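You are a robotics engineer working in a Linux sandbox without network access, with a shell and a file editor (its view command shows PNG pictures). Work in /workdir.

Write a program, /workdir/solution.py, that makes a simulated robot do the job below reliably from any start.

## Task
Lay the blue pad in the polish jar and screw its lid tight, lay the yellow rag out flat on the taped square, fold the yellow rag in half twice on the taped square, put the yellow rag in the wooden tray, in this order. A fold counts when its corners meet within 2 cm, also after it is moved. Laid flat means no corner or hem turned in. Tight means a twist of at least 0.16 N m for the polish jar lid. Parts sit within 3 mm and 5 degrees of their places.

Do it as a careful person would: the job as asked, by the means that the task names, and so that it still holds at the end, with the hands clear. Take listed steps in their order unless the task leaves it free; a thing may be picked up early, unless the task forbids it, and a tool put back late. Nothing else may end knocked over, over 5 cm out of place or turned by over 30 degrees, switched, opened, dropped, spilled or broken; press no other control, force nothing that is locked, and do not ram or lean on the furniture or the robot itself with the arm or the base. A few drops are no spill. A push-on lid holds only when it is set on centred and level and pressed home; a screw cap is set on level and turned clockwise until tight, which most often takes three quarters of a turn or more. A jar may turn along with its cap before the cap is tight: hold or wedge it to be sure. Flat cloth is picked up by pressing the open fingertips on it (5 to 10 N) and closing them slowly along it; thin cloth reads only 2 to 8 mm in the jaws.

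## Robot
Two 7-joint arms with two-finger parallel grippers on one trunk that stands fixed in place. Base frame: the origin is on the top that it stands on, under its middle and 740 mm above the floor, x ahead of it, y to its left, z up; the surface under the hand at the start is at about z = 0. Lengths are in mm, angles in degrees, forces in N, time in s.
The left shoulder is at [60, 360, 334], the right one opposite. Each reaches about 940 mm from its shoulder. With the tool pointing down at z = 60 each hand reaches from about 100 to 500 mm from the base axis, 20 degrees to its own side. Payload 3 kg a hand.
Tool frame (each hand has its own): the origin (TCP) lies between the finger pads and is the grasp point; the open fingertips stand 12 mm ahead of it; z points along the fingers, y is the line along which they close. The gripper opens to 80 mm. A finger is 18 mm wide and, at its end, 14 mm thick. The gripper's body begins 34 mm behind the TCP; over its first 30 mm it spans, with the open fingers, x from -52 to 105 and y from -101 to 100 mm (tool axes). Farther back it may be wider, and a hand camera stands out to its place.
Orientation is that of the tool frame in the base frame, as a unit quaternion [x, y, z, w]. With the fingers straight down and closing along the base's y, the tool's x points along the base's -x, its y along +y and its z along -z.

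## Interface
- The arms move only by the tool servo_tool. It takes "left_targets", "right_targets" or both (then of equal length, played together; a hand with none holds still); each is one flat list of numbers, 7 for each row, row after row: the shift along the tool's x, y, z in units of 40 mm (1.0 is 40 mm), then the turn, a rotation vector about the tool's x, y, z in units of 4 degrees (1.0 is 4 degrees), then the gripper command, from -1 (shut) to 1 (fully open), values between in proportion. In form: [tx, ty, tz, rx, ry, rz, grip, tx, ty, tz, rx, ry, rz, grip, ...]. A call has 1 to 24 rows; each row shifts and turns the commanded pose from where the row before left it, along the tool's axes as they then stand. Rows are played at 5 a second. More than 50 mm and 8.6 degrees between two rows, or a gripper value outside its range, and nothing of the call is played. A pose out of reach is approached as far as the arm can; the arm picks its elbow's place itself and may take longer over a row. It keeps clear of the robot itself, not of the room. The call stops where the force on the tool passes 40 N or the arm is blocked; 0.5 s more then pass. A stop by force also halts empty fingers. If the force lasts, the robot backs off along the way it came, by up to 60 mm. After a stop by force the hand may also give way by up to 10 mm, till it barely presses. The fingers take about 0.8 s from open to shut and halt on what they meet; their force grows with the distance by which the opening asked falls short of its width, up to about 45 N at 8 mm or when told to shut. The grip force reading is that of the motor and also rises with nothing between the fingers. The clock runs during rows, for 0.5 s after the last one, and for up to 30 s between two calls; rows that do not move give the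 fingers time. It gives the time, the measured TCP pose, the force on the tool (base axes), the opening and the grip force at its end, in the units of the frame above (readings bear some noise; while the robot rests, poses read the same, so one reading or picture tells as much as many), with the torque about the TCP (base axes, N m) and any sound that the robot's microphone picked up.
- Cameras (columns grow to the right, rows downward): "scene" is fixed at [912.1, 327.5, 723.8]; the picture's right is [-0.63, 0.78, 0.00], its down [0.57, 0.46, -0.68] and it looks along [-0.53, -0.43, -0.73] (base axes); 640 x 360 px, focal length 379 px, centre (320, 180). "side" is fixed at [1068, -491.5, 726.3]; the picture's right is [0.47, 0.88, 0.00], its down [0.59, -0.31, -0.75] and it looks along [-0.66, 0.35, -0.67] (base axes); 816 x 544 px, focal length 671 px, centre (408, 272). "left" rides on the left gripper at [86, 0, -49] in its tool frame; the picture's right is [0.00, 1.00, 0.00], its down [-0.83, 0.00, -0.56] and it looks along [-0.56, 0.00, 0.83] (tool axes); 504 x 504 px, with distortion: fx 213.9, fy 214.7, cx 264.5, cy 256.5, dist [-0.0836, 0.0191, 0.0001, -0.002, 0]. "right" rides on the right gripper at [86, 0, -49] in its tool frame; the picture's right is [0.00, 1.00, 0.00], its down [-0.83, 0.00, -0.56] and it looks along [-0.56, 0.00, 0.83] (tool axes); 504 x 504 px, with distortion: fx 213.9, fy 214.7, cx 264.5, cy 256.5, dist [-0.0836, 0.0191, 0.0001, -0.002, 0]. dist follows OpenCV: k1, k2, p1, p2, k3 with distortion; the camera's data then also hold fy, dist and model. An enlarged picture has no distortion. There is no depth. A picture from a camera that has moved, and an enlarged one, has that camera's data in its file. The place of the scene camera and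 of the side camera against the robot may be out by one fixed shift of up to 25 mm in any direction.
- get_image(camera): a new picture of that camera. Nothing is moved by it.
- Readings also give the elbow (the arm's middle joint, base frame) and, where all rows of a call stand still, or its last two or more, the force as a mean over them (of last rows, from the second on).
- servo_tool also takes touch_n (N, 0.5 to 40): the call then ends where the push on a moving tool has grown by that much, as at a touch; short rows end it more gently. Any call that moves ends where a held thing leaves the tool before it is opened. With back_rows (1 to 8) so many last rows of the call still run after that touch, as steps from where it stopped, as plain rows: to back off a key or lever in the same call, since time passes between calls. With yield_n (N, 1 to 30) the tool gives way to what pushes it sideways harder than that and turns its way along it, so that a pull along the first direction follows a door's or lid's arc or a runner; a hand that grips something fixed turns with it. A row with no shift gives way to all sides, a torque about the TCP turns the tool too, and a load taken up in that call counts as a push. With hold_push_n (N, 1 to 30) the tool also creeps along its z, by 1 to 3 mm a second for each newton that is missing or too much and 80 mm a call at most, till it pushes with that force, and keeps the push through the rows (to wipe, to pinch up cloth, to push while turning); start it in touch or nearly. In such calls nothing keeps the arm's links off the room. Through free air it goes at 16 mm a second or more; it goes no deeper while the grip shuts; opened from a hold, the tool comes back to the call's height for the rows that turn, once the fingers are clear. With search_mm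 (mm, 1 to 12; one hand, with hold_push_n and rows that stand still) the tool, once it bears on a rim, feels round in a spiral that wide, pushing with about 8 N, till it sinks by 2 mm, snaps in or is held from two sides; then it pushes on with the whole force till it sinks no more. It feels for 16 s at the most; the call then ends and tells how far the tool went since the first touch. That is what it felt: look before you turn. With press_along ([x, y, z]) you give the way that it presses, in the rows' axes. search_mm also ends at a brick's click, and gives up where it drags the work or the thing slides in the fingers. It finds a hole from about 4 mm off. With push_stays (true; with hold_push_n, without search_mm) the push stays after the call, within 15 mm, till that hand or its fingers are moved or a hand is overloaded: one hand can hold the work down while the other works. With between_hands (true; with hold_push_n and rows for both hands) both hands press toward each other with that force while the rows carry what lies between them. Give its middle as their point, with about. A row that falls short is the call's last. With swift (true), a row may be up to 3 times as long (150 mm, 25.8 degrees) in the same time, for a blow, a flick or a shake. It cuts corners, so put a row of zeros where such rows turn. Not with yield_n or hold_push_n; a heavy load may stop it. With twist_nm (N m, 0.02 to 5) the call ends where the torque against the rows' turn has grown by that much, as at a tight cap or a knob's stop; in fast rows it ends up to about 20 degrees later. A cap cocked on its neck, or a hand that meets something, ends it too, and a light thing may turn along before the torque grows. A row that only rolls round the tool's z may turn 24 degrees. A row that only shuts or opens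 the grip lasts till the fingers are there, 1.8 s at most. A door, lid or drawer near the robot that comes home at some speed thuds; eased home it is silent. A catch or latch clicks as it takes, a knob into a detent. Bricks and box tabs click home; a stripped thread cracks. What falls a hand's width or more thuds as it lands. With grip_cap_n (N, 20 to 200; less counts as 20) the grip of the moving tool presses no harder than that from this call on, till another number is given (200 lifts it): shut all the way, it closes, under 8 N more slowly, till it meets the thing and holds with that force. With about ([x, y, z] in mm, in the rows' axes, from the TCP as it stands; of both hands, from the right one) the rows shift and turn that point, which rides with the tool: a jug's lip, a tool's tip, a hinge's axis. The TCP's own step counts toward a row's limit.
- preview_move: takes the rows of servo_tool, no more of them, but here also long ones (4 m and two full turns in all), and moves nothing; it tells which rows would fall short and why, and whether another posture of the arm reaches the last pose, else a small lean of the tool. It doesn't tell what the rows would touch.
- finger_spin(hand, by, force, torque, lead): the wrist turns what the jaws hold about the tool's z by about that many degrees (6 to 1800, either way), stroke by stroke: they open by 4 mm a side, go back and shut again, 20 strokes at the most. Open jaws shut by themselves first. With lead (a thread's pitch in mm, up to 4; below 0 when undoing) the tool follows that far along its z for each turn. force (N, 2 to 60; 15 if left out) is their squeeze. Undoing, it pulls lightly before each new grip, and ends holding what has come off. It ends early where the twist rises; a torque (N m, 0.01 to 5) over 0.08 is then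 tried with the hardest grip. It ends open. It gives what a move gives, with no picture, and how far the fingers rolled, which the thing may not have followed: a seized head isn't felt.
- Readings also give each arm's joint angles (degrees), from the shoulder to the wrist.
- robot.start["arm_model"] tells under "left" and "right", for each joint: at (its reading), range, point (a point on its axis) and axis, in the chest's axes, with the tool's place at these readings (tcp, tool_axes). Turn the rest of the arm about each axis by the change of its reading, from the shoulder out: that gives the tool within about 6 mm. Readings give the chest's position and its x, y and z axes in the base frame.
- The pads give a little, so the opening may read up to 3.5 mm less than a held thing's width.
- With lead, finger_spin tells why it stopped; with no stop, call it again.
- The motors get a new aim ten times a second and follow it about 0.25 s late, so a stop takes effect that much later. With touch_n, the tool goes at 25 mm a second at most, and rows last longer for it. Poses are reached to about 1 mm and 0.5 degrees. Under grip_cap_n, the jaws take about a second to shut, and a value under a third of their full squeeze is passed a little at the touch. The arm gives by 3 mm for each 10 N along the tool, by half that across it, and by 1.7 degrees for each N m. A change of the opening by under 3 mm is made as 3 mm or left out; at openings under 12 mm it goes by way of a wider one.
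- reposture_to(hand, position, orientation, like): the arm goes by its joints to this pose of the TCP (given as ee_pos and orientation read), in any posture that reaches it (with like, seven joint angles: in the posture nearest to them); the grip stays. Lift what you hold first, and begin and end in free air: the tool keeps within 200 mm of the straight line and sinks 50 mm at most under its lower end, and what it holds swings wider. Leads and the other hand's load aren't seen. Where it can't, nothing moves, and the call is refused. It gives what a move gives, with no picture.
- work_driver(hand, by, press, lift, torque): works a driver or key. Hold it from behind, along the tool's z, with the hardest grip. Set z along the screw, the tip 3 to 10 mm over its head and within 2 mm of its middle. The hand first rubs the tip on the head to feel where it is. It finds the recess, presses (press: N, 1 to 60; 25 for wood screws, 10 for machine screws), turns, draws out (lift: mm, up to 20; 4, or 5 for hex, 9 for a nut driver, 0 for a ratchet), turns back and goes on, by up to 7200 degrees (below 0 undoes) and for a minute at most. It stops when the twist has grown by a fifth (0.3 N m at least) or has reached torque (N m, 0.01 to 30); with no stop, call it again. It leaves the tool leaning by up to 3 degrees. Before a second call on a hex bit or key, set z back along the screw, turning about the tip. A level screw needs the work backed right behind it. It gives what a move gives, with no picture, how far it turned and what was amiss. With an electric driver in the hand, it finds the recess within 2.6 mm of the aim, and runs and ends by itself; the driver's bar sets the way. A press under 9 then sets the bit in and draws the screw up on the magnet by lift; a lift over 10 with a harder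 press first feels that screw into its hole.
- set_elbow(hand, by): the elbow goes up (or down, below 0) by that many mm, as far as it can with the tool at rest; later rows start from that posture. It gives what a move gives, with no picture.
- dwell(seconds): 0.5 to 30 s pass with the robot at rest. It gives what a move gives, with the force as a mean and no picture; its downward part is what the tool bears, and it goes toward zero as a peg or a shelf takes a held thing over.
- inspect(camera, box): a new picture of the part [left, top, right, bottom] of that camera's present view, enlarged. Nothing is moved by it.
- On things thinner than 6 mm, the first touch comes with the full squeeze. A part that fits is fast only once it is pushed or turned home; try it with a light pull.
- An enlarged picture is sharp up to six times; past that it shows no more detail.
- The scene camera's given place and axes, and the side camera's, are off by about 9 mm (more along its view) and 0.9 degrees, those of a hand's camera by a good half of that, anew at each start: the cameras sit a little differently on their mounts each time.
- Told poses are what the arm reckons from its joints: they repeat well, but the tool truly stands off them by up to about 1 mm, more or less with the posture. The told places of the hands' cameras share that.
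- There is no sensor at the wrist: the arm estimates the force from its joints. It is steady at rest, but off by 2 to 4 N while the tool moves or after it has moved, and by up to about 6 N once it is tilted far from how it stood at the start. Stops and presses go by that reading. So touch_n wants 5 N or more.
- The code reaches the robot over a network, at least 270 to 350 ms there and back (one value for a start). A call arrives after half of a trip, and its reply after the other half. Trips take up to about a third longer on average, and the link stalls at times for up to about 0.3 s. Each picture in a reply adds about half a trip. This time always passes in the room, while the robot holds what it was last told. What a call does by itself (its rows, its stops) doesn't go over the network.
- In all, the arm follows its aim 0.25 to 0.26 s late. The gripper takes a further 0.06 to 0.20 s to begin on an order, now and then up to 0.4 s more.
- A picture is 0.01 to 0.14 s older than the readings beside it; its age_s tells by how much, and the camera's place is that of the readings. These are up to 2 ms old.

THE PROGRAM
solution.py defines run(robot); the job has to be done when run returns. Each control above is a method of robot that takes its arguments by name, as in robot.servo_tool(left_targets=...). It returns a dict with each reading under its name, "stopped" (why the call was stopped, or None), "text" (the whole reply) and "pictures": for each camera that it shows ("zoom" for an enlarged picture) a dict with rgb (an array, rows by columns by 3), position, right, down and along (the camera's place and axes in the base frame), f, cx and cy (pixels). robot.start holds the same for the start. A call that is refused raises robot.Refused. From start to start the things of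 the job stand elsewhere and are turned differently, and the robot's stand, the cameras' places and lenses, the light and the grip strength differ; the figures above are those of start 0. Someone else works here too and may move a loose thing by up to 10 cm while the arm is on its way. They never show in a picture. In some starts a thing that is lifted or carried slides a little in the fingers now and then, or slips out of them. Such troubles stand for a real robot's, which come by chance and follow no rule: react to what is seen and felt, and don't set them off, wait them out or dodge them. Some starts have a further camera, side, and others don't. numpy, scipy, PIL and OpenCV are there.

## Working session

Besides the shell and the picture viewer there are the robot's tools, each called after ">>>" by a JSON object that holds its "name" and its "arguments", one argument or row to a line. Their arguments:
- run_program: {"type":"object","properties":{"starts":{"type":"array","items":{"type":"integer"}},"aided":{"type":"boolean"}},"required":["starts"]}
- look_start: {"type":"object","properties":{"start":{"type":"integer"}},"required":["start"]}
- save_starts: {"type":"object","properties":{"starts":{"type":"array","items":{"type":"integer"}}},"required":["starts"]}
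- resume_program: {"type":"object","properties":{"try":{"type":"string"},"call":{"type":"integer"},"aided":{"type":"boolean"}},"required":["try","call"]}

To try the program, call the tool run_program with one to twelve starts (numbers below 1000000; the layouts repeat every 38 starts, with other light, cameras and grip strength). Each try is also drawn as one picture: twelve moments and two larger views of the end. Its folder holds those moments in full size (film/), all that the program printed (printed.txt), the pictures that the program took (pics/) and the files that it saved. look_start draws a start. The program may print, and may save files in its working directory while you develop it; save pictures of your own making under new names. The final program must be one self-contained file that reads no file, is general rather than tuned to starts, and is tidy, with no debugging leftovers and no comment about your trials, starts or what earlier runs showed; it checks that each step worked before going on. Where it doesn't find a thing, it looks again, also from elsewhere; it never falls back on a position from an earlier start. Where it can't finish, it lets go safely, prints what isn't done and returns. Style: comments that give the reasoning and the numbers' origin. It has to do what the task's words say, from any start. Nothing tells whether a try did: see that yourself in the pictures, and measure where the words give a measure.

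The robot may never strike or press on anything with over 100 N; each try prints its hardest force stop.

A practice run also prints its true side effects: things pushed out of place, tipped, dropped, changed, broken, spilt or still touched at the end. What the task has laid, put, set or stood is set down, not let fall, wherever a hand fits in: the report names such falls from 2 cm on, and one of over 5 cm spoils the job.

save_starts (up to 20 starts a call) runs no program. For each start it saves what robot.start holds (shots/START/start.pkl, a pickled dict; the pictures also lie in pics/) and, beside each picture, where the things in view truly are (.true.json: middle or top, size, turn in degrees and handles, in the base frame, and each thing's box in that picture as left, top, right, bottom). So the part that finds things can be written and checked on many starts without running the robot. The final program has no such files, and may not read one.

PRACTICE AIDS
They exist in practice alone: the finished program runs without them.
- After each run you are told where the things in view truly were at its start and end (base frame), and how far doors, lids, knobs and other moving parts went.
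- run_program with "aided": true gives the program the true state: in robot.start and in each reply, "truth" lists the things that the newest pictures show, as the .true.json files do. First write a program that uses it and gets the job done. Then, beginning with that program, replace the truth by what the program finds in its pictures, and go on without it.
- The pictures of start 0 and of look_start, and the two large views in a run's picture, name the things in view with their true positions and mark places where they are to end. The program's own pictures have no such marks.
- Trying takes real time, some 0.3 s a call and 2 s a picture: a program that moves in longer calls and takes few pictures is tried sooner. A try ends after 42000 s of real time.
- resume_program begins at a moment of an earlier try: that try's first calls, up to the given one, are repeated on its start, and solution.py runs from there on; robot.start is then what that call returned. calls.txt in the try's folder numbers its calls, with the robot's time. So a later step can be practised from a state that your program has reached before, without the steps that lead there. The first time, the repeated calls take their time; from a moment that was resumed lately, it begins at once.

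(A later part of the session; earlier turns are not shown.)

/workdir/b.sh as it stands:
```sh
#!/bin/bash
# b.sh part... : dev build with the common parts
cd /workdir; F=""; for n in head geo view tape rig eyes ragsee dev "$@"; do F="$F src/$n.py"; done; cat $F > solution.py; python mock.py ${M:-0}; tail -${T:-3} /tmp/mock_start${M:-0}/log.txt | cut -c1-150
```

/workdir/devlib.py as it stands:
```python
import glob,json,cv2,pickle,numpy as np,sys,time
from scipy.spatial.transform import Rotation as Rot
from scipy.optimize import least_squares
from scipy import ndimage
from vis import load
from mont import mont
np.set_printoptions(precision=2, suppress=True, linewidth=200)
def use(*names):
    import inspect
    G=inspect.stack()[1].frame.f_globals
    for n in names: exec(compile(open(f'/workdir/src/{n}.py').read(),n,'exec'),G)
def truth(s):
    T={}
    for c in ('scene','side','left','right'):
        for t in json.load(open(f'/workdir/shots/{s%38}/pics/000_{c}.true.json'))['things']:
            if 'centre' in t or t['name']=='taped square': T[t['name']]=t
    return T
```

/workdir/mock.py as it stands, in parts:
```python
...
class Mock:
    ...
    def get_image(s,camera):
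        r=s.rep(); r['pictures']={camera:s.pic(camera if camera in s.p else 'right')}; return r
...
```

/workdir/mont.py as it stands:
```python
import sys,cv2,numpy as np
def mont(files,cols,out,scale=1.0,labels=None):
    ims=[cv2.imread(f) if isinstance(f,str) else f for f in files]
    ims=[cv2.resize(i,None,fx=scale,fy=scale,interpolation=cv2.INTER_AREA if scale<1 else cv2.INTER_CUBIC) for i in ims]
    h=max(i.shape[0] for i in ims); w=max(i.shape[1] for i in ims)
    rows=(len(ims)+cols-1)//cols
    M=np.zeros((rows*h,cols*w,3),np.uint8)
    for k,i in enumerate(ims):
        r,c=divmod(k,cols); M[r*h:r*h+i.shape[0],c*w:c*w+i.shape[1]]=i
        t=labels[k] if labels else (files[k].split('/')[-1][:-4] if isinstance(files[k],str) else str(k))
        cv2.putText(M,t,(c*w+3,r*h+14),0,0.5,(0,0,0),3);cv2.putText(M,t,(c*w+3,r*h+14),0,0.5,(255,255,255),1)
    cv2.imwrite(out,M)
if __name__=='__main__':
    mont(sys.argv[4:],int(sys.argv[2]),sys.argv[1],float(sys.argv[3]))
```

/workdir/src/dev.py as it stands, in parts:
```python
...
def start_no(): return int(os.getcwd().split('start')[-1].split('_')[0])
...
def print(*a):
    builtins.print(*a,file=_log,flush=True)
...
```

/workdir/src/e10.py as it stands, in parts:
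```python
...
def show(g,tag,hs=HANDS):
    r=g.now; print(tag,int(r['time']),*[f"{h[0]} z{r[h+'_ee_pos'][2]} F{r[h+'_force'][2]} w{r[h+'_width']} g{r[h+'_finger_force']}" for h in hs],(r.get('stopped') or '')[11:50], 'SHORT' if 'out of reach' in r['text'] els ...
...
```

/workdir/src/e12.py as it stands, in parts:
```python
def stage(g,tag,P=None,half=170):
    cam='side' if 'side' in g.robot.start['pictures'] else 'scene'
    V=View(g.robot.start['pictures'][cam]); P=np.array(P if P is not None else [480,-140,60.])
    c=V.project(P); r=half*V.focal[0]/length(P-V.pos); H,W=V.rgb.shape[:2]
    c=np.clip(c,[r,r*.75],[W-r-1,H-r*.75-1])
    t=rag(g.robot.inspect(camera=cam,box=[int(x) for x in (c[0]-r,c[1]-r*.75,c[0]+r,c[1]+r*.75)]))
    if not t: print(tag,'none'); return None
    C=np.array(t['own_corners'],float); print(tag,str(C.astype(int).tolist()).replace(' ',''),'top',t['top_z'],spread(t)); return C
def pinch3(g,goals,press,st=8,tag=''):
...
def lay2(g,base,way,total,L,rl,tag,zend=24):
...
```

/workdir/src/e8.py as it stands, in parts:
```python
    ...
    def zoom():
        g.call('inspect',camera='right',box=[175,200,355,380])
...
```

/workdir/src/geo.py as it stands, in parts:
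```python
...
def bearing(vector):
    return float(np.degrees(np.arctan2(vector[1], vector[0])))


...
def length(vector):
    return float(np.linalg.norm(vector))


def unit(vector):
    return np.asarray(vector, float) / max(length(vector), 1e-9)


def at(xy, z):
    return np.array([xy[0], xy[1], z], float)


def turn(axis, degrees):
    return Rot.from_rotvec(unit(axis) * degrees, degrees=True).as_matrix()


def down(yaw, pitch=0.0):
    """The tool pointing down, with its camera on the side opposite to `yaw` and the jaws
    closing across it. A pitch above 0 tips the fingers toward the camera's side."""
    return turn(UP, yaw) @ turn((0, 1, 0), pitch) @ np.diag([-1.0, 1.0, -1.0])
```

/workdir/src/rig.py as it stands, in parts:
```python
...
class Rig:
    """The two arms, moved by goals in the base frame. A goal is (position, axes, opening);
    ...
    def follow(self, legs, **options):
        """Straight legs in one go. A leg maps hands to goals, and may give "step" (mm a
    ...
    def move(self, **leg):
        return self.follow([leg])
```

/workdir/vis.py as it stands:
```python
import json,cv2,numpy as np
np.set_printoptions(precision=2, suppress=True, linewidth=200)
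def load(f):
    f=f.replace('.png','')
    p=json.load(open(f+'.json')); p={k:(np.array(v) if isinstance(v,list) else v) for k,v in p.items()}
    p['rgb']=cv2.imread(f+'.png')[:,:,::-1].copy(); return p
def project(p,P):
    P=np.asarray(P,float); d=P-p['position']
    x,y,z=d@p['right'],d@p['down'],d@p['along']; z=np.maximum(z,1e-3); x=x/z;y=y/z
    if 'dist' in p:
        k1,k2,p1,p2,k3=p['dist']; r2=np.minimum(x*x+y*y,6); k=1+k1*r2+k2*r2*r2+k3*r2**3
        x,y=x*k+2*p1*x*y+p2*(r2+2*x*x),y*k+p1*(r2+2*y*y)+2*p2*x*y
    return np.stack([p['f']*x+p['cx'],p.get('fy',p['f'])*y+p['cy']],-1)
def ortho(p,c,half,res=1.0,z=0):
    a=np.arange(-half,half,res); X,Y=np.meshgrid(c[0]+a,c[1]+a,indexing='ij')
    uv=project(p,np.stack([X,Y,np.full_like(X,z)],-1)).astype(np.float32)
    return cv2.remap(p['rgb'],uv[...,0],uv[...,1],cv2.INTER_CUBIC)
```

View /tmp/a.png

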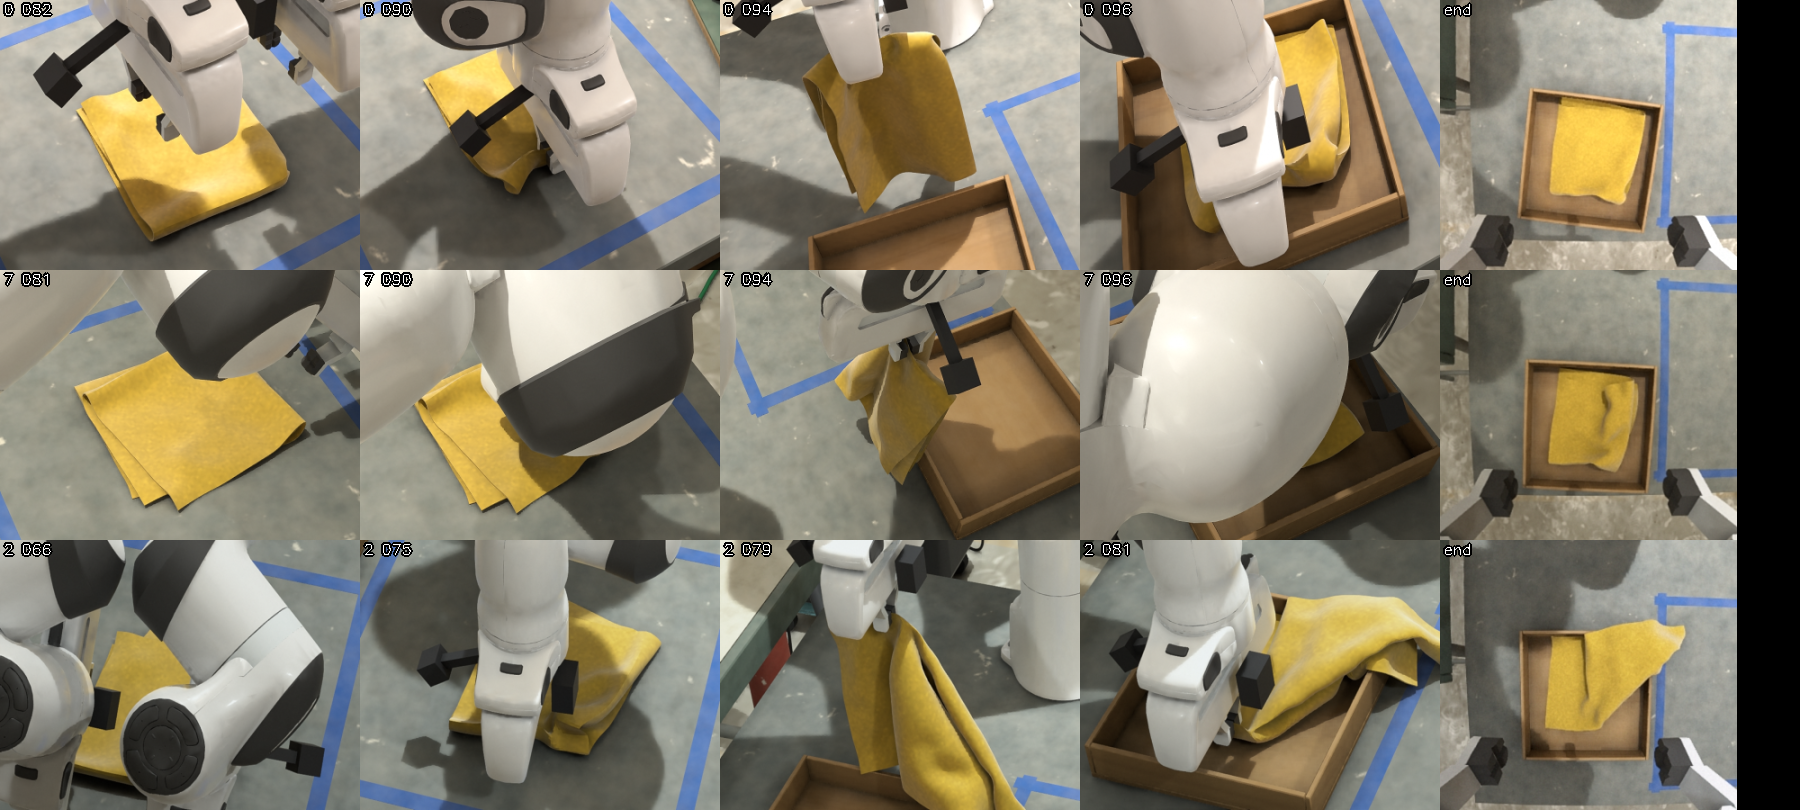

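```bash
cd /workdir; cat > src/e13.py <<'E'
def flatten2(g,zr=60,sep=280):
    c=np.array([334,-226.]); d=np.array([1,1])/2**.5
    g.move(left=(at([500,60],200),down(-160),60),right=(at([380,-240],200),down(45),60))
    pinch3(g,{'right':(c+25*d,45,0,60,None),'left':(np.array([484,-48.]),-160,0,60,None)},3,8,'P0')
    both=lambda x,z,tilt=0,**kw: dict(right=(np.array([x,-140-sep/2,z]),turn((0,1,0),-tilt)@down(45)),left=(np.array([x,-140+sep/2,z]),turn((0,1,0),-tilt)@down(-45)),**kw)
    assert g.follow([dict(right=(g.aim['right'][0]+[15,0,50],),left=(g.aim['left'][0]+[0,0,50],),step=25),dict(right=(at([600,-265],370),down(45)),left=(at([600,-15],370),down(-45)),step=35),both(600,370,step=10),
      both(750,370,25,step=30,rest=2),both(750,300,25,step=25,rest=1),both(640,290,step=25),both(360,zr+20,step=30),both(338,zr,step=10)])
    g.follow([dict(right=(None,None,60),left=(None,None,60),rest=3),dict(right=(g.aim['right'][0]+[40,0,60],),left=(g.aim['left'][0]+[0,0,60],)),
       dict(right=(at([520,-300],200),down(110)),left=(at([330,20],200),down(0))),dict(right=(at([650,-160],120),down(180)),left=(at([300,-120],120),down(0)))])
    return stage(g,'FLAT',half=270)
def foldA(g,C,w1):
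    C=C[:,:2]; n=(C[2]+C[3])/2; f=(C[0]+C[1])/2; u=unit(f-n); a=bearing(u); n=n+14*u; f=f-14*u
    pinch3(g,{'left':(n,a,0,w1,None),'right':(f,a+180,0,w1,None)},6,8,'P1')
    hf=length(f-n)/2; m=np.array([480,-90.])
    g.follow([dict(right=(at(f,200),),left=(at(n,200),),step=25),dict(right=(at([480+hf,-140],200),down(180)),left=(at([480-hf,-140],200),down(0)),step=25)])
    return lay2(g,{'right':(m+[hf,0],down(180),0),'left':(m-[hf,0],down(0),0)},np.array([0,1.]),230,173,0,'F1',22)
E
cat > src/m13.py <<'E'
def main(robot):
    g=Rig(robot); s=start_no()
    k=[0,1,2,3,4,5,6,7,8,10,13,14].index(s); V=k%6+1
    print('VAR',V)
    C=foldA(g,flatten2(g),40)[:,:2]
    if max(length(C[0]-C[1]),length(C[2]-C[3]))>30: return
    u=unit(C[0]+C[1]-C[2]-C[3]); v=np.array([-u[1],u[0]]); a=bearing(v); mid=C.mean(0); top=(C[0]+C[3])/2; bot=(C[1]+C[2])/2
    g.follow([dict(right=(at([600,-300],200),down(90)),left=(at([380,60],200),down(-45))),dict(right=(at(mid-[0,30],120),down(a)),left=(at(mid+v*200,120),down(a+180)))])
    hem=mid+v*17; cre=mid+v*153
    if V==5:
        ins=42; w=52; near=(C[2]+C[3])/2+u*(ins-w/2); pr=near+v*13; pl=near+v*150; L=length(C[0]-C[3])/2-ins
        P=pinch3(g,{'right':(pr,a,0,w,u*(w/2-2)),'left':(pl,a+180,0,w,u*(w/2-2))},4,3.2,'P2'); stage(g,'P2',at(pr,20),200)
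        leg=lambda d,z,w=0,**k:dict({h:(p+at(u*d,z),R,w) for h,(p,R) in P.items()},**k)
        g.follow([leg(15,36,step=12,rest=1)]); robot.get_image(camera='right')
        assert g.follow([leg(L*0.8,L*0.85,step=25),leg(L*1.2,L*0.85,step=25),leg(2*L-20,32,step=20),leg(2*L-6,16,step=8,rest=1)]); stage(g,'F2 laid',at(mid+u*100+v*80,20)); robot.get_image(camera='right')
        g.follow([leg(2*L-6,16,44,rest=3)]); robot.get_image(camera='right')
        g.follow([leg(2*L+70,12,44,step=10),leg(2*L+70,100,44)]); stage(g,'F2 free',at(mid+u*100+v*80,20)); return
    if V==1: P=pinch3(g,{'right':(hem,a,0,44,None),'left':(cre,a+180,0,44,None)},6,3.2,'P2')
    elif V in(2,4,6):
        w={2:44,4:80,6:62}[V]
        P=pinch3(g,{'left':(cre,a+180,0,w,None)},5,3.2,'P2'); p,R=P['left']
        g.follow([dict(left=(p+[0,0,12],turn(at(u,0),-10)@R),step=6)])
        P.update(pinch3(g,{'right':(hem,a,0,w,None)},5,3.2,'P2'))
    else:
        p=mid+v*138
        g.follow([dict(left=(at(p,40),down(a+180),44)),dict(left=(at(p,20),),step=10),dict(left=(at(p,14),),step=1.5),dict(left=(at(p+v*20,14),),step=3,rest=1)]); show(g,' drag')
        g.follow([dict(left=(at(p+v*20,30),),right=(at(bot,60),down(a),44))]); robot.get_image(camera='right'); stage(g,'EXP',at(hem,20),230)
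        P=pinch3(g,{'right':(bot+v*4,a,20,44,None),'left':(mid+v*162,a+180,0,44,None)},4,3.2,'P2')
    stage(g,'P2',at(hem,20),230)
    leg=lambda dz,w,**k:dict({h:(p+[0,0,dz],R,w) for h,(p,R) in P.items()},**k)
    g.follow([leg(36,0,step=12,rest=1)]); robot.get_image(camera='right')
    hf=length(P['left'][0][:2]-P['right'][0][:2])/2; m=np.array([570,-110.]); Rr=down(90,-20 if V==3 else 0); dz=P['right'][0][2]-P['left'][0][2]
    g.follow([leg(200,0,step=25),dict(right=(at([440,-110-hf],215+dz),Rr),left=(at([440,-110+hf],215),down(-90)),step=25)])
    lay2(g,{'right':(m-[0,hf],Rr,dz),'left':(m+[0,hf],down(-90),0)},np.array([1.,0]),260,175+(80-(w if V in(2,4,6) else 44))/2,0,'F2',26)
E
for m in 0 1 2 4; do M=$m T=1 ./b.sh e10 e12 e13 m13; done
```

```text
mock ok 34 calls 73 s
F2 free [[660,-200,1],[660,-195,1],[300,-195,1],[300,-200,1]] top 62.0 [5, 5, 360, 360, 360, 360]
mock ok 38 calls 82 s
F2 free [[660,-200,1],[660,-195,1],[300,-195,1],[300,-200,1]] top 62.0 [5, 5, 360, 360, 360, 360]
mock ok 38 calls 78 s
F2 free [[660,-200,1],[660,-195,1],[300,-195,1],[300,-200,1]] top 62.0 [5, 5, 360, 360, 360, 360]
mock ok 34 calls 73 s
F2 free [[660,-200,1],[660,-195,1],[300,-195,1],[300,-200,1]] top 62.0 [5, 5, 360, 360, 360, 360]
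```

>>> {"name": "run_program", "arguments": {
  "starts": [0,1,2,3,4,5,6,7,8,10,13,14],
  "aided": true
}}

```text
start 0: the program ran to its end; ended at 25 s after 5 calls; force stops 1, the hardest at 40 N; side effects: buffing rag is still touched; picture: runs/021_start0/film.png
truly, at the start (base frame, mm): polish jar middle [467.0, 188.0, 38.0], turned 161.0 degrees; blue polish pad middle [542.0, 163.0, 20.0], turned 161.0 degrees; polish jar lid middle [649.0, 168.0, 16.0], turned 90.0 degrees; yellow rag middle [472.0, -135.0, 19.0], its own corners [[579.0, -167.0, 1.0], [546.0, -86.0, 1.0], [496.0, -42.0, 24.0], [334.0, -226.0, 2.0]], 29% lying open; taped square top [480.0, -140.0, 0.0], turned 90.0 degrees; wooden tray top [545.0, -499.0, 6.0], turned 83.0 degrees; polish board middle [542.0, 163.0, 6.0], turned 161.0 degrees; wooden tray middle [545.0, -499.0, 20.0], turned 83.0 degrees
truly, at the end (base frame, mm): polish jar middle [467.0, 188.0, 38.0], turned 161.0 degrees; blue polish pad middle [542.0, 163.0, 20.0], turned 161.0 degrees; polish jar lid middle [649.0, 168.0, 16.0], turned 90.0 degrees; yellow rag middle [471.0, -135.0, 18.0], its own corners [[579.0, -163.0, 1.0], [547.0, -88.0, 1.0], [508.0, -39.0, 11.0], [340.0, -220.0, 24.0]], 28% lying open; taped square top [480.0, -140.0, 0.0], turned 90.0 degrees; wooden tray top [545.0, -499.0, 6.0], turned 83.0 degrees; polish board middle [542.0, 163.0, 6.0], turned 161.0 degrees; wooden tray middle [545.0, -499.0, 20.0], turned 83.0 degrees; door jig middle [385.0, -160.0, -381.0], turned 90.0 degrees; slat parts board middle [410.0, 130.0, -382.0], turned 90.0 degrees

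start 1: the program ran to its end; ended at 110 s after 38 calls; force stops 0; side effects: none; picture: runs/021_start1/film.png
truly, at the start (base frame, mm): polish jar middle [427.0, 193.0, 38.0], turned 164.0 degrees; blue polish pad middle [635.0, 179.0, 15.0], turned 50.0 degrees; polish jar lid middle [605.0, 108.0, 15.0], turned 114.0 degrees; yellow rag middle [472.0, -135.0, 19.0], its own corners [[579.0, -167.0, 1.0], [546.0, -86.0, 1.0], [496.0, -42.0, 24.0], [334.0, -226.0, 2.0]], 29% lying open; taped square top [480.0, -140.0, 0.0], turned 90.0 degrees; wooden tray top [479.0, -508.0, 6.0], turned 102.0 degrees; polish board middle [504.0, 171.0, 6.0], turned 164.0 degrees; wooden tray middle [479.0, -508.0, 20.0], turned 102.0 degrees
truly, at the end (base frame, mm): polish jar middle [427.0, 193.0, 38.0], turned 164.0 degrees; blue polish pad middle [635.0, 179.0, 15.0], turned 50.0 degrees; polish jar lid middle [605.0, 108.0, 15.0], turned 114.0 degrees; yellow rag middle [456.0, -173.0, 14.0], its own corners [[412.0, -197.0, 7.0], [581.0, -245.0, 1.0], [303.0, -247.0, 1.0], [404.0, -210.0, 6.0]], 27% lying open; taped square top [480.0, -140.0, 0.0], turned 90.0 degrees; wooden tray top [479.0, -508.0, 6.0], turned 102.0 degrees; polish board middle [504.0, 171.0, 6.0], turned 164.0 degrees; wooden tray middle [479.0, -508.0, 20.0], turned 102.0 degrees

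start 2: the program ran to its end; ended at 107 s after 39 calls; force stops 0; side effects: none; picture: runs/021_start2/film.png
truly, at the start (base frame, mm): polish jar middle [461.0, 175.0, 38.0], turned 174.0 degrees; blue polish pad middle [541.0, 166.0, 20.0], turned 174.0 degrees; polish jar lid middle [622.0, 178.0, 19.0], turned -51.0 degrees; yellow rag middle [472.0, -135.0, 19.0], its own corners [[579.0, -167.0, 1.0], [546.0, -86.0, 1.0], [496.0, -42.0, 24.0], [334.0, -226.0, 2.0]], 29% lying open; taped square top [480.0, -140.0, 0.0], turned 90.0 degrees; wooden tray top [473.0, -491.0, 6.0], turned 90.0 degrees; polish board middle [541.0, 166.0, 6.0], turned 174.0 degrees; wooden tray middle [473.0, -491.0, 20.0], turned 90.0 degrees
truly, at the end (base frame, mm): polish jar middle [461.0, 175.0, 38.0], turned 174.0 degrees; blue polish pad middle [541.0, 166.0, 20.0], turned 174.0 degrees; polish jar lid middle [622.0, 178.0, 19.0], turned -51.0 degrees; yellow rag middle [489.0, -111.0, 5.0], its own corners [[408.0, -194.0, 1.0], [391.0, -164.0, 1.0], [379.0, -169.0, 1.0], [399.0, -192.0, 3.0]], 28% lying open; taped square top [480.0, -140.0, 0.0], turned 90.0 degrees; wooden tray top [473.0, -491.0, 6.0], turned 90.0 degrees; polish board middle [541.0, 166.0, 6.0], turned 174.0 degrees; wooden tray middle [473.0, -491.0, 20.0], turned 90.0 degrees

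start 3: the program ran to its end; ended at 116 s after 38 calls; force stops 0; side effects: none; picture: runs/021_start3/film.png
truly, at the start (base frame, mm): polish jar middle [451.0, 167.0, 38.0], turned 174.0 degrees; blue polish pad middle [530.0, 159.0, 20.0], turned 174.0 degrees; polish jar lid middle [632.0, 188.0, 16.0], turned -35.0 degrees; yellow rag middle [472.0, -135.0, 19.0], its own corners [[579.0, -167.0, 1.0], [546.0, -86.0, 1.0], [496.0, -42.0, 24.0], [334.0, -226.0, 2.0]], 29% lying open; taped square top [480.0, -140.0, 0.0], turned 90.0 degrees; wooden tray top [524.0, -503.0, 6.0], turned 92.0 degrees; polish board middle [530.0, 159.0, 6.0], turned 174.0 degrees; wooden tray middle [524.0, -503.0, 20.0], turned 92.0 degrees
truly, at the end (base frame, mm): polish jar middle [451.0, 167.0, 38.0], turned 174.0 degrees; blue polish pad middle [530.0, 159.0, 20.0], turned 174.0 degrees; polish jar lid middle [632.0, 188.0, 16.0], turned -35.0 degrees; yellow rag middle [509.0, -124.0, 4.0], its own corners [[434.0, -224.0, 1.0], [431.0, -213.0, 3.0], [418.0, -196.0, 4.0], [438.0, -207.0, 6.0]], 27% lying open; taped square top [480.0, -140.0, 0.0], turned 90.0 degrees; wooden tray top [524.0, -503.0, 6.0], turned 92.0 degrees; polish board middle [530.0, 159.0, 6.0], turned 174.0 degrees; wooden tray middle [524.0, -503.0, 20.0], turned 92.0 degrees

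start 4: the program ran to its end; ended at 97 s after 35 calls; force stops 0; side effects: none; picture: runs/021_start4/film.png
truly, at the start (base frame, mm): polish jar middle [424.0, 187.0, 38.0], turned 173.0 degrees; blue polish pad middle [504.0, 177.0, 20.0], turned 173.0 degrees; polish jar lid middle [605.0, 199.0, 17.0], turned -16.0 degrees; yellow rag middle [472.0, -135.0, 19.0], its own corners [[579.0, -167.0, 1.0], [546.0, -86.0, 1.0], [496.0, -42.0, 24.0], [334.0, -226.0, 2.0]], 29% lying open; taped square top [480.0, -140.0, 0.0], turned 90.0 degrees; wooden tray top [534.0, -507.0, 6.0], turned 85.0 degrees; polish board middle [504.0, 177.0, 6.0], turned 173.0 degrees; wooden tray middle [534.0, -507.0, 20.0], turned 85.0 degrees
truly, at the end (base frame, mm): polish jar middle [424.0, 187.0, 38.0], turned 173.0 degrees; blue polish pad middle [504.0, 177.0, 20.0], turned 173.0 degrees; polish jar lid middle [605.0, 199.0, 17.0], turned -16.0 degrees; yellow rag middle [575.0, -159.0, 5.0], its own corners [[666.0, -243.0, 3.0], [662.0, -237.0, 1.0], [543.0, -172.0, 5.0], [665.0, -236.0, 16.0]], 25% lying open; taped square top [480.0, -140.0, 0.0], turned 90.0 degrees; wooden tray top [534.0, -507.0, 6.0], turned 85.0 degrees; wooden tray middle [534.0, -507.0, 20.0], turned 85.0 degrees; polish board middle [504.0, 177.0, 6.0], turned 173.0 degrees

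start 5: the program ran to its end; ended at 61 s after 20 calls; force stops 0; side effects: none; picture: runs/021_start5/film.png
truly, at the start (base frame, mm): polish jar middle [460.0, 180.0, 38.0], turned 164.0 degrees; blue polish pad middle [537.0, 157.0, 20.0], turned 164.0 degrees; polish jar lid middle [650.0, 158.0, 15.0], turned -65.0 degrees; yellow rag middle [472.0, -135.0, 19.0], its own corners [[579.0, -167.0, 1.0], [546.0, -86.0, 1.0], [496.0, -42.0, 24.0], [334.0, -226.0, 2.0]], 29% lying open; taped square top [480.0, -140.0, 0.0], turned 90.0 degrees; wooden tray top [474.0, -490.0, 6.0], turned 93.0 degrees; polish board middle [537.0, 157.0, 6.0], turned 164.0 degrees; wooden tray middle [474.0, -490.0, 20.0], turned 93.0 degrees
truly, at the end (base frame, mm): polish jar middle [460.0, 180.0, 38.0], turned 164.0 degrees; blue polish pad middle [537.0, 157.0, 20.0], turned 164.0 degrees; polish jar lid middle [650.0, 158.0, 15.0], turned -65.0 degrees; yellow rag middle [560.0, -190.0, 11.0], its own corners [[724.0, -213.0, 1.0], [666.0, -229.0, 2.0], [526.0, -55.0, 4.0], [411.0, -303.0, 4.0]], 44% lying open; taped square top [480.0, -140.0, 0.0], turned 90.0 degrees; wooden tray top [474.0, -490.0, 6.0], turned 93.0 degrees; polish board middle [537.0, 157.0, 6.0], turned 164.0 degrees; wooden tray middle [474.0, -490.0, 20.0], turned 93.0 degrees

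start 6: the program ran to its end; ended at 106 s after 34 calls; force stops 0; side effects: none; picture: runs/021_start6/film.png
truly, at the start (base frame, mm): polish jar middle [465.0, 148.0, 38.0], turned -163.0 degrees; blue polish pad middle [541.0, 171.0, 20.0], turned -163.0 degrees; polish jar lid middle [646.0, 196.0, 19.0], turned 62.0 degrees; yellow rag middle [472.0, -135.0, 19.0], its own corners [[579.0, -167.0, 1.0], [546.0, -86.0, 1.0], [496.0, -42.0, 24.0], [334.0, -226.0, 2.0]], 29% lying open; taped square top [480.0, -140.0, 0.0], turned 90.0 degrees; wooden tray top [526.0, -499.0, 6.0], turned 98.0 degrees; polish board middle [541.0, 171.0, 6.0], turned -163.0 degrees; wooden tray middle [526.0, -499.0, 20.0], turned 98.0 degrees
truly, at the end (base frame, mm): polish jar middle [465.0, 148.0, 38.0], turned -163.0 degrees; blue polish pad middle [541.0, 171.0, 20.0], turned -163.0 degrees; polish jar lid middle [646.0, 196.0, 19.0], turned 62.0 degrees; yellow rag middle [470.0, -78.0, 12.0], its own corners [[408.0, -209.0, 1.0], [441.0, -48.0, 1.0], [414.0, -99.0, 3.0], [401.0, -198.0, 4.0]], 33% lying open; taped square top [480.0, -140.0, 0.0], turned 90.0 degrees; wooden tray top [526.0, -499.0, 6.0], turned 98.0 degrees; polish board middle [541.0, 171.0, 6.0], turned -163.0 degrees; wooden tray middle [526.0, -499.0, 20.0], turned 98.0 degrees

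start 7: the program ran to its end; ended at 63 s after 15 calls; force stops 0; side effects: buffing rag is still touched; picture: runs/021_start7/film.png
truly, at the start (base frame, mm): polish jar middle [433.0, 179.0, 38.0], turned 180.0 degrees; blue polish pad middle [513.0, 178.0, 20.0], turned 180.0 degrees; polish jar lid middle [633.0, 178.0, 18.0], turned -163.0 degrees; yellow rag middle [472.0, -135.0, 19.0], its own corners [[579.0, -167.0, 1.0], [546.0, -86.0, 1.0], [496.0, -42.0, 24.0], [334.0, -226.0, 2.0]], 29% lying open; taped square top [480.0, -140.0, 0.0], turned 90.0 degrees; wooden tray top [570.0, -493.0, 6.0], turned 87.0 degrees; polish board middle [513.0, 178.0, 6.0], turned 180.0 degrees; wooden tray middle [570.0, -493.0, 20.0], turned 87.0 degrees
truly, at the end (base frame, mm): polish jar middle [433.0, 179.0, 38.0], turned 180.0 degrees; blue polish pad middle [513.0, 178.0, 20.0], turned 180.0 degrees; polish jar lid middle [633.0, 178.0, 18.0], turned -163.0 degrees; yellow rag middle [473.0, -155.0, 153.0], its own corners [[653.0, -149.0, 139.0], [513.0, -110.0, 53.0], [245.0, -140.0, 117.0], [430.0, -153.0, 42.0]], 19% lying open; taped square top [480.0, -140.0, 0.0], turned 90.0 degrees; wooden tray top [570.0, -493.0, 6.0], turned 87.0 degrees; wooden tray middle [570.0, -493.0, 20.0], turned 87.0 degrees; polish board middle [513.0, 178.0, 6.0], turned 180.0 degrees

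start 8: the program ran to its end; ended at 60 s after 16 calls; force stops 0; side effects: buffing rag is still touched; picture: runs/021_start8/film.png
truly, at the start (base frame, mm): polish jar middle [427.0, 191.0, 38.0], turned 173.0 degrees; blue polish pad middle [506.0, 181.0, 20.0], turned 173.0 degrees; polish jar lid middle [618.0, 124.0, 14.0], turned 142.0 degrees; yellow rag middle [472.0, -135.0, 19.0], its own corners [[579.0, -167.0, 1.0], [546.0, -86.0, 1.0], [496.0, -42.0, 24.0], [334.0, -226.0, 2.0]], 29% lying open; taped square top [480.0, -140.0, 0.0], turned 90.0 degrees; wooden tray top [561.0, -490.0, 6.0], turned 86.0 degrees; polish board middle [506.0, 181.0, 6.0], turned 173.0 degrees; wooden tray middle [561.0, -490.0, 20.0], turned 86.0 degrees
truly, at the end (base frame, mm): polish jar middle [427.0, 191.0, 38.0], turned 173.0 degrees; blue polish pad middle [506.0, 181.0, 20.0], turned 173.0 degrees; polish jar lid middle [618.0, 124.0, 14.0], turned 142.0 degrees; yellow rag middle [506.0, -135.0, 62.0], its own corners [[693.0, -169.0, 68.0], [590.0, -98.0, 1.0], [348.0, -63.0, 7.0], [557.0, -106.0, 3.0]], 26% lying open; taped square top [480.0, -140.0, 0.0], turned 90.0 degrees; wooden tray top [561.0, -490.0, 6.0], turned 86.0 degrees; polish board middle [506.0, 181.0, 6.0], turned 173.0 degrees; wooden tray middle [561.0, -490.0, 20.0], turned 86.0 degrees

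start 10: the program ran to its end; ended at 75 s after 17 calls; force stops 0; side effects: buffing rag is still touched; picture: runs/021_start10/film.png
truly, at the start (base frame, mm): polish jar middle [503.0, 168.0, 38.0], turned -175.0 degrees; blue polish pad middle [583.0, 175.0, 20.0], turned -175.0 degrees; polish jar lid middle [662.0, 182.0, 19.0], turned -175.0 degrees; yellow rag middle [472.0, -135.0, 19.0], its own corners [[579.0, -167.0, 1.0], [546.0, -86.0, 1.0], [496.0, -42.0, 24.0], [334.0, -226.0, 2.0]], 29% lying open; taped square top [480.0, -140.0, 0.0], turned 90.0 degrees; wooden tray top [567.0, -492.0, 6.0], turned 91.0 degrees; polish board middle [583.0, 175.0, 6.0], turned -175.0 degrees; wooden tray middle [567.0, -492.0, 20.0], turned 91.0 degrees
truly, at the end (base frame, mm): polish jar middle [503.0, 168.0, 38.0], turned -175.0 degrees; blue polish pad middle [583.0, 175.0, 20.0], turned -175.0 degrees; polish jar lid middle [662.0, 182.0, 19.0], turned -175.0 degrees; yellow rag middle [450.0, -143.0, 52.0], its own corners [[667.0, -77.0, 1.0], [374.0, -139.0, 25.0], [371.0, -149.0, 23.0], [458.0, -52.0, 1.0]], 26% lying open; taped square top [480.0, -140.0, 0.0], turned 90.0 degrees; wooden tray top [567.0, -492.0, 6.0], turned 91.0 degrees; wooden tray middle [567.0, -492.0, 20.0], turned 91.0 degrees; polish board middle [583.0, 175.0, 6.0], turned -175.0 degrees

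start 13: the program ran to its end; ended at 98 s after 36 calls; force stops 0; side effects: none; picture: runs/021_start13/film.png
truly, at the start (base frame, mm): polish jar middle [629.0, 94.0, 33.0], turned 82.0 degrees; blue polish pad middle [534.0, 183.0, 20.0], turned 163.0 degrees; polish jar lid middle [662.0, 181.0, 14.0], turned -101.0 degrees; yellow rag middle [472.0, -135.0, 19.0], its own corners [[579.0, -167.0, 1.0], [546.0, -86.0, 1.0], [496.0, -42.0, 24.0], [334.0, -226.0, 2.0]], 29% lying open; taped square top [480.0, -140.0, 0.0], turned 90.0 degrees; wooden tray top [498.0, -505.0, 6.0], turned 80.0 degrees; polish board middle [534.0, 183.0, 6.0], turned 163.0 degrees; wooden tray middle [498.0, -505.0, 20.0], turned 80.0 degrees
truly, at the end (base frame, mm): polish jar middle [629.0, 94.0, 33.0], turned 82.0 degrees; blue polish pad middle [534.0, 183.0, 20.0], turned 163.0 degrees; polish jar lid middle [662.0, 181.0, 14.0], turned -101.0 degrees; yellow rag middle [566.0, -158.0, 7.0], its own corners [[667.0, -243.0, 2.0], [661.0, -236.0, 1.0], [531.0, -202.0, 23.0], [659.0, -232.0, 20.0]], 27% lying open; taped square top [480.0, -140.0, 0.0], turned 90.0 degrees; wooden tray top [498.0, -505.0, 6.0], turned 80.0 degrees; polish board middle [534.0, 183.0, 6.0], turned 163.0 degrees; wooden tray middle [498.0, -505.0, 20.0], turned 80.0 degrees

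start 14: the program ran to its end; ended at 127 s after 38 calls; force stops 0; side effects: none; picture: runs/021_start14/film.png
truly, at the start (base frame, mm): polish jar middle [446.0, 176.0, 38.0], turned 172.0 degrees; blue polish pad middle [526.0, 166.0, 20.0], turned 172.0 degrees; polish jar lid middle [610.0, 171.0, 19.0], turned 82.0 degrees; yellow rag middle [472.0, -135.0, 19.0], its own corners [[579.0, -167.0, 1.0], [546.0, -86.0, 1.0], [496.0, -42.0, 24.0], [334.0, -226.0, 2.0]], 29% lying open; taped square top [480.0, -140.0, 0.0], turned 90.0 degrees; wooden tray top [477.0, -493.0, 6.0], turned 93.0 degrees; polish board middle [526.0, 166.0, 6.0], turned 172.0 degrees; wooden tray middle [477.0, -493.0, 20.0], turned 93.0 degrees
truly, at the end (base frame, mm): polish jar middle [446.0, 176.0, 38.0], turned 172.0 degrees; blue polish pad middle [526.0, 166.0, 20.0], turned 172.0 degrees; polish jar lid middle [610.0, 171.0, 19.0], turned 82.0 degrees; yellow rag middle [499.0, -126.0, 5.0], its own corners [[425.0, -213.0, 1.0], [413.0, -197.0, 1.0], [407.0, -208.0, 1.0], [427.0, -220.0, 6.0]], 27% lying open; taped square top [480.0, -140.0, 0.0], turned 90.0 degrees; wooden tray top [477.0, -493.0, 6.0], turned 93.0 degrees; polish board middle [526.0, 166.0, 6.0], turned 172.0 degrees; wooden tray middle [477.0, -493.0, 20.0], turned 93.0 degrees
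```

```bash
cd /workdir; cat > lg.sh <<'E'
#!/bin/bash
# lg.sh run pattern
for s in ${S:-0 6 1 7 2 8 3 10 4 13 5 14}; do echo "== $s"; grep -E "$2|^Trace|Error" runs/$1_start$s/log.txt | cut -c1-${W:-130} | sed 's/, /,/g'; done
E
chmod +x lg.sh; ./lg.sh 021 "^(VAR|EXP|P2 |F1 free|F2 (hang|free))|P2 held|STOP"
```

```text
== 0
VAR 1
Traceback (most recent call last):
AssertionError
== 6
VAR 1
F1 free [[673,-240,3],[666,-234,1],[292,-235,1],[296,-241,1]] top 13.0 [9,7,377,374,381,370]
   P2 held r w2.8 l w8.7
P2 [[653,-244,3],[658,-234,1],[301,-233,1],[316,-243,1]] top 22.0 [11,18,337,357,352,342]
F2 hang [[425,-204,33],[457,-81,1],[410,-111,1],[397,-198,32]] top 218.0 [131,93,29,56,99,135]
F2 free [[408,-209,1],[441,-48,1],[414,-99,3],[401,-198,4]] top 44.0 [164,100,13,58,110,155]
== 1
VAR 2
F1 free [[673,-240,3],[666,-234,1],[294,-234,1],[296,-242,1]] top 14.0 [9,8,377,372,379,370]
   P2 held l w2.0
   P2 held r w3.2
P2 [[648,-260,1],[658,-239,1],[302,-239,1],[318,-257,1]] top 19.0 [23,24,330,356,347,340]
F2 hang [[387,-223,36],[634,-249,1],[301,-239,1],[384,-206,34]] top 218.0 [251,95,17,333,94,256]
F2 free [[412,-197,7],[581,-245,1],[303,-247,1],[404,-210,6]] top 45.0 [176,108,15,278,120,180]
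== 7
VAR 2
Traceback (most recent call last):
AssertionError: pre
== 2
VAR 3
F1 free [[673,-240,2],[667,-233,1],[296,-236,1],[297,-242,1]] top 12.0 [9,6,376,371,377,370]
EXP [[672,-240,2],[666,-233,1],[296,-236,1],[297,-241,2]] top 12.0 [9,5,375,370,376,369]
   P2 held r w3.1 l w3.9
P2 [[652,-242,2],[648,-235,1],[311,-233,1],[316,-239,2]] top 21.0 [8,8,336,337,341,332]
F2 hang [[438,-195,36],[421,-186,32],[412,-194,28],[391,-202,38]] top 220.0 [20,25,48,13,27,35]
F2 free [[408,-194,1],[391,-164,1],[379,-169,1],[399,-192,3]] top 29.0 [34,31,9,13,38,29]
== 8
VAR 3
Traceback (most recent call last):
AssertionError: pre
== 3
VAR 4
F1 free [[675,-240,2],[667,-231,1],[293,-235,1],[297,-242,2]] top 16.0 [12,8,378,374,382,370]
   P2 held l w12.3
   P2 held r w5.1
P2 [[628,-248,2],[624,-240,1],[338,-232,1],[349,-239,3]] top 41.0 [9,13,279,286,290,275]
F2 hang [[438,-211,41],[418,-213,43],[407,-196,32],[383,-209,59]] top 219.0 [20,38,58,23,36,39]
F2 free [[434,-224,1],[431,-213,3],[418,-196,4],[438,-207,6]] top 23.0 [12,23,18,21,32,10]
== 10
VAR 4
Traceback (most recent call last):
AssertionError: pre
== 4
VAR 5
F1 free [[672,-240,2],[667,-235,1],[294,-234,1],[295,-241,4]] top 12.0 [7,8,377,373,378,372]
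   P2 held r w2.7 l w4.4
P2 [[665,-244,2],[661,-238,1],[296,-230,1],[333,-237,2]] top 22.0 [7,38,332,365,369,328]
F2 free [[666,-243,3],[662,-237,1],[543,-172,5],[665,-236,16]] top 37.0 [7,138,15,136,142,15]
== 13
VAR 5
F1 free [[673,-240,2],[666,-233,1],[295,-234,1],[296,-241,3]] top 13.0 [10,7,377,371,378,370]
   P2 held r w3.2 l w5.8
P2 [[667,-243,2],[661,-236,1],[296,-230,1],[333,-236,2]] top 29.0 [9,37,334,365,371,328]
F2 free [[667,-243,2],[661,-236,1],[531,-202,23],[659,-232,20]] top 40.0 [9,132,23,136,144,20]
== 5
VAR 6
F1 free [[724,-213,1],[666,-229,2],[526,-55,4],[411,-303,4]] top 46.0 [60,273,326,223,253,266]
== 14
VAR 6
F1 free [[676,-240,2],[666,-232,1],[293,-237,1],[299,-243,6]] top 14.0 [13,10,377,373,383,367]
   P2 held l w5.5
   P2 held r w6.3
P2 [[651,-240,3],[643,-233,1],[318,-240,1],[333,-248,6]] top 34.0 [11,18,318,325,333,310]
F2 hang [[420,-210,33],[407,-194,24],[407,-202,21],[379,-216,45]] top 213.0 [22,39,43,9,19,41]
F2 free [[425,-213,1],[413,-197,1],[407,-208,1],[427,-220,6]] top 30.0 [20,24,9,13,19,27]
```

```bash
cd /workdir; for s in 0 7 8 10 5; do echo == $s; head -8 runs/021_start$s/log.txt | cut -c1-140; done; grep -E "drag|P2|F2" runs/021_start2/log.txt; python - <<'E'
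from devlib import *
ims=[];lab=[]
for s in (2,4):
    fs=sorted(glob.glob(f'runs/021_start{s}/pics/*right.png'))[1:]
    for f in fs:
        ims.append(cv2.resize(cv2.imread(f)[130:430,60:460],(480,360))); lab.append(f'{s} '+f[-13:-10])
    fs=sorted(glob.glob(f'runs/021_start{s}/pics/*zoom.png'))
    for f in fs[-(4 if s==2 else 3):]:
        ims.append(cv2.resize(cv2.imread(f),(480,360),interpolation=cv2.INTER_AREA)); lab.append(f'{s} '+f[-12:-9])
mont(ims,3,'/tmp/a.png',1.0,lab)
E
```

```text
== 0
VAR 1
   P0 down r z-0.1 F1.8 l z-0.3 F3.2
   P0 held r w2.8 l w3.6
Traceback (most recent call last):
  File "solution.py", line 447, in run
    try: main(robot)
         ~~~~^^^^^^^
  File "solution.py", line 513, in main
== 7
VAR 2
   P0 down r z0.0 F1.0 l z-0.4 F2.1
   P0 held r w0.6 l w9.8
FLAT [[727,-110,-1],[631,0,10],[318,15,5],[530,-9,1]] top 28.0 [146, 213, 221, 313, 428, 102]
   P1 down l z0.7 F5.2 r z1.7 F5.0
   P1 held l w5.6 r w7.1
Traceback (most recent call last):
  File "solution.py", line 447, in run
== 8
VAR 3
   P0 down r z-0.4 F1.0 l z-0.2 F4.6
   P0 held r w0.9 l w2.8
FLAT [[758,-77,-65],[666,-19,1],[316,-1,29],[629,-18,3]] top 29.0 [127, 315, 157, 352, 458, 37]
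   P1 down l z1.7 F7.2 r z-0.1 F4.1
   P1 held l w3.1 r w3.7
Traceback (most recent call last):
  File "solution.py", line 447, in run
== 10
VAR 4
   P0 down r z-0.1 F1.1 l z-0.3 F1.6
   P0 held r w1.2 l w9.3
FLAT [[751,-53,-43],[631,100,1],[304,-25,21],[612,29,1]] top 27.0 [199, 313, 167, 351, 452, 73]
   P1 down l z0.8 F3.2 r z-0.9 F3.2
   P1 held l w2.2 r w0.0
Traceback (most recent call last):
  File "solution.py", line 447, in run
== 5
VAR 6
   P0 down r z-0.5 F1.5 l z0.2 F5.2
   P0 held r w3.1 l w3.4
FLAT [[668,-306,1],[647,25,1],[295,5,25],[294,-305,4]] top 25.0 [332, 311, 374, 353, 486, 483]
   P1 down l z0.0 F6.4 r z-0.3 F3.6
   P1 held l w0.0 r w2.5
F1 hang [[672,-206,34],[657,-216,32],[466,-11,3],[415,-302,4]] top 197.0 [18, 295, 276, 282, 285, 258]
 lay 56 l z22.3 F2.8 w0.0 g17.9 r z23.2 F1.4 w2.5 g32.1  
 lay 62 l z23.1 F2.4 w2.7 g13.7 r z22.9 F-1.6 w2.3 g30.0  
 drag 74 l z15.2 F0.3 w43.7 g0.1 r z121.1 F-1.8 w36.7 g0.0  
   P2 down r z1.0 F1.0 l z0.2 F4.0
   P2 held r w3.1 l w3.9
P2 [[652,-242,2],[648,-235,1],[311,-233,1],[316,-239,2]] top 21.0 [8, 8, 336, 337, 341, 332]
F2 hang [[438,-195,36],[421,-186,32],[412,-194,28],[391,-202,38]] top 220.0 [20, 25, 48, 13, 27, 35]
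F2 laid [[408,-194,1],[391,-164,1],[379,-169,1],[399,-192,3]] top 32.0 [34, 31, 9, 13, 38, 29]
F2 free [[408,-194,1],[391,-164,1],[379,-169,1],[399,-192,3]] top 29.0 [34, 31, 9, 13, 38, 29]
```

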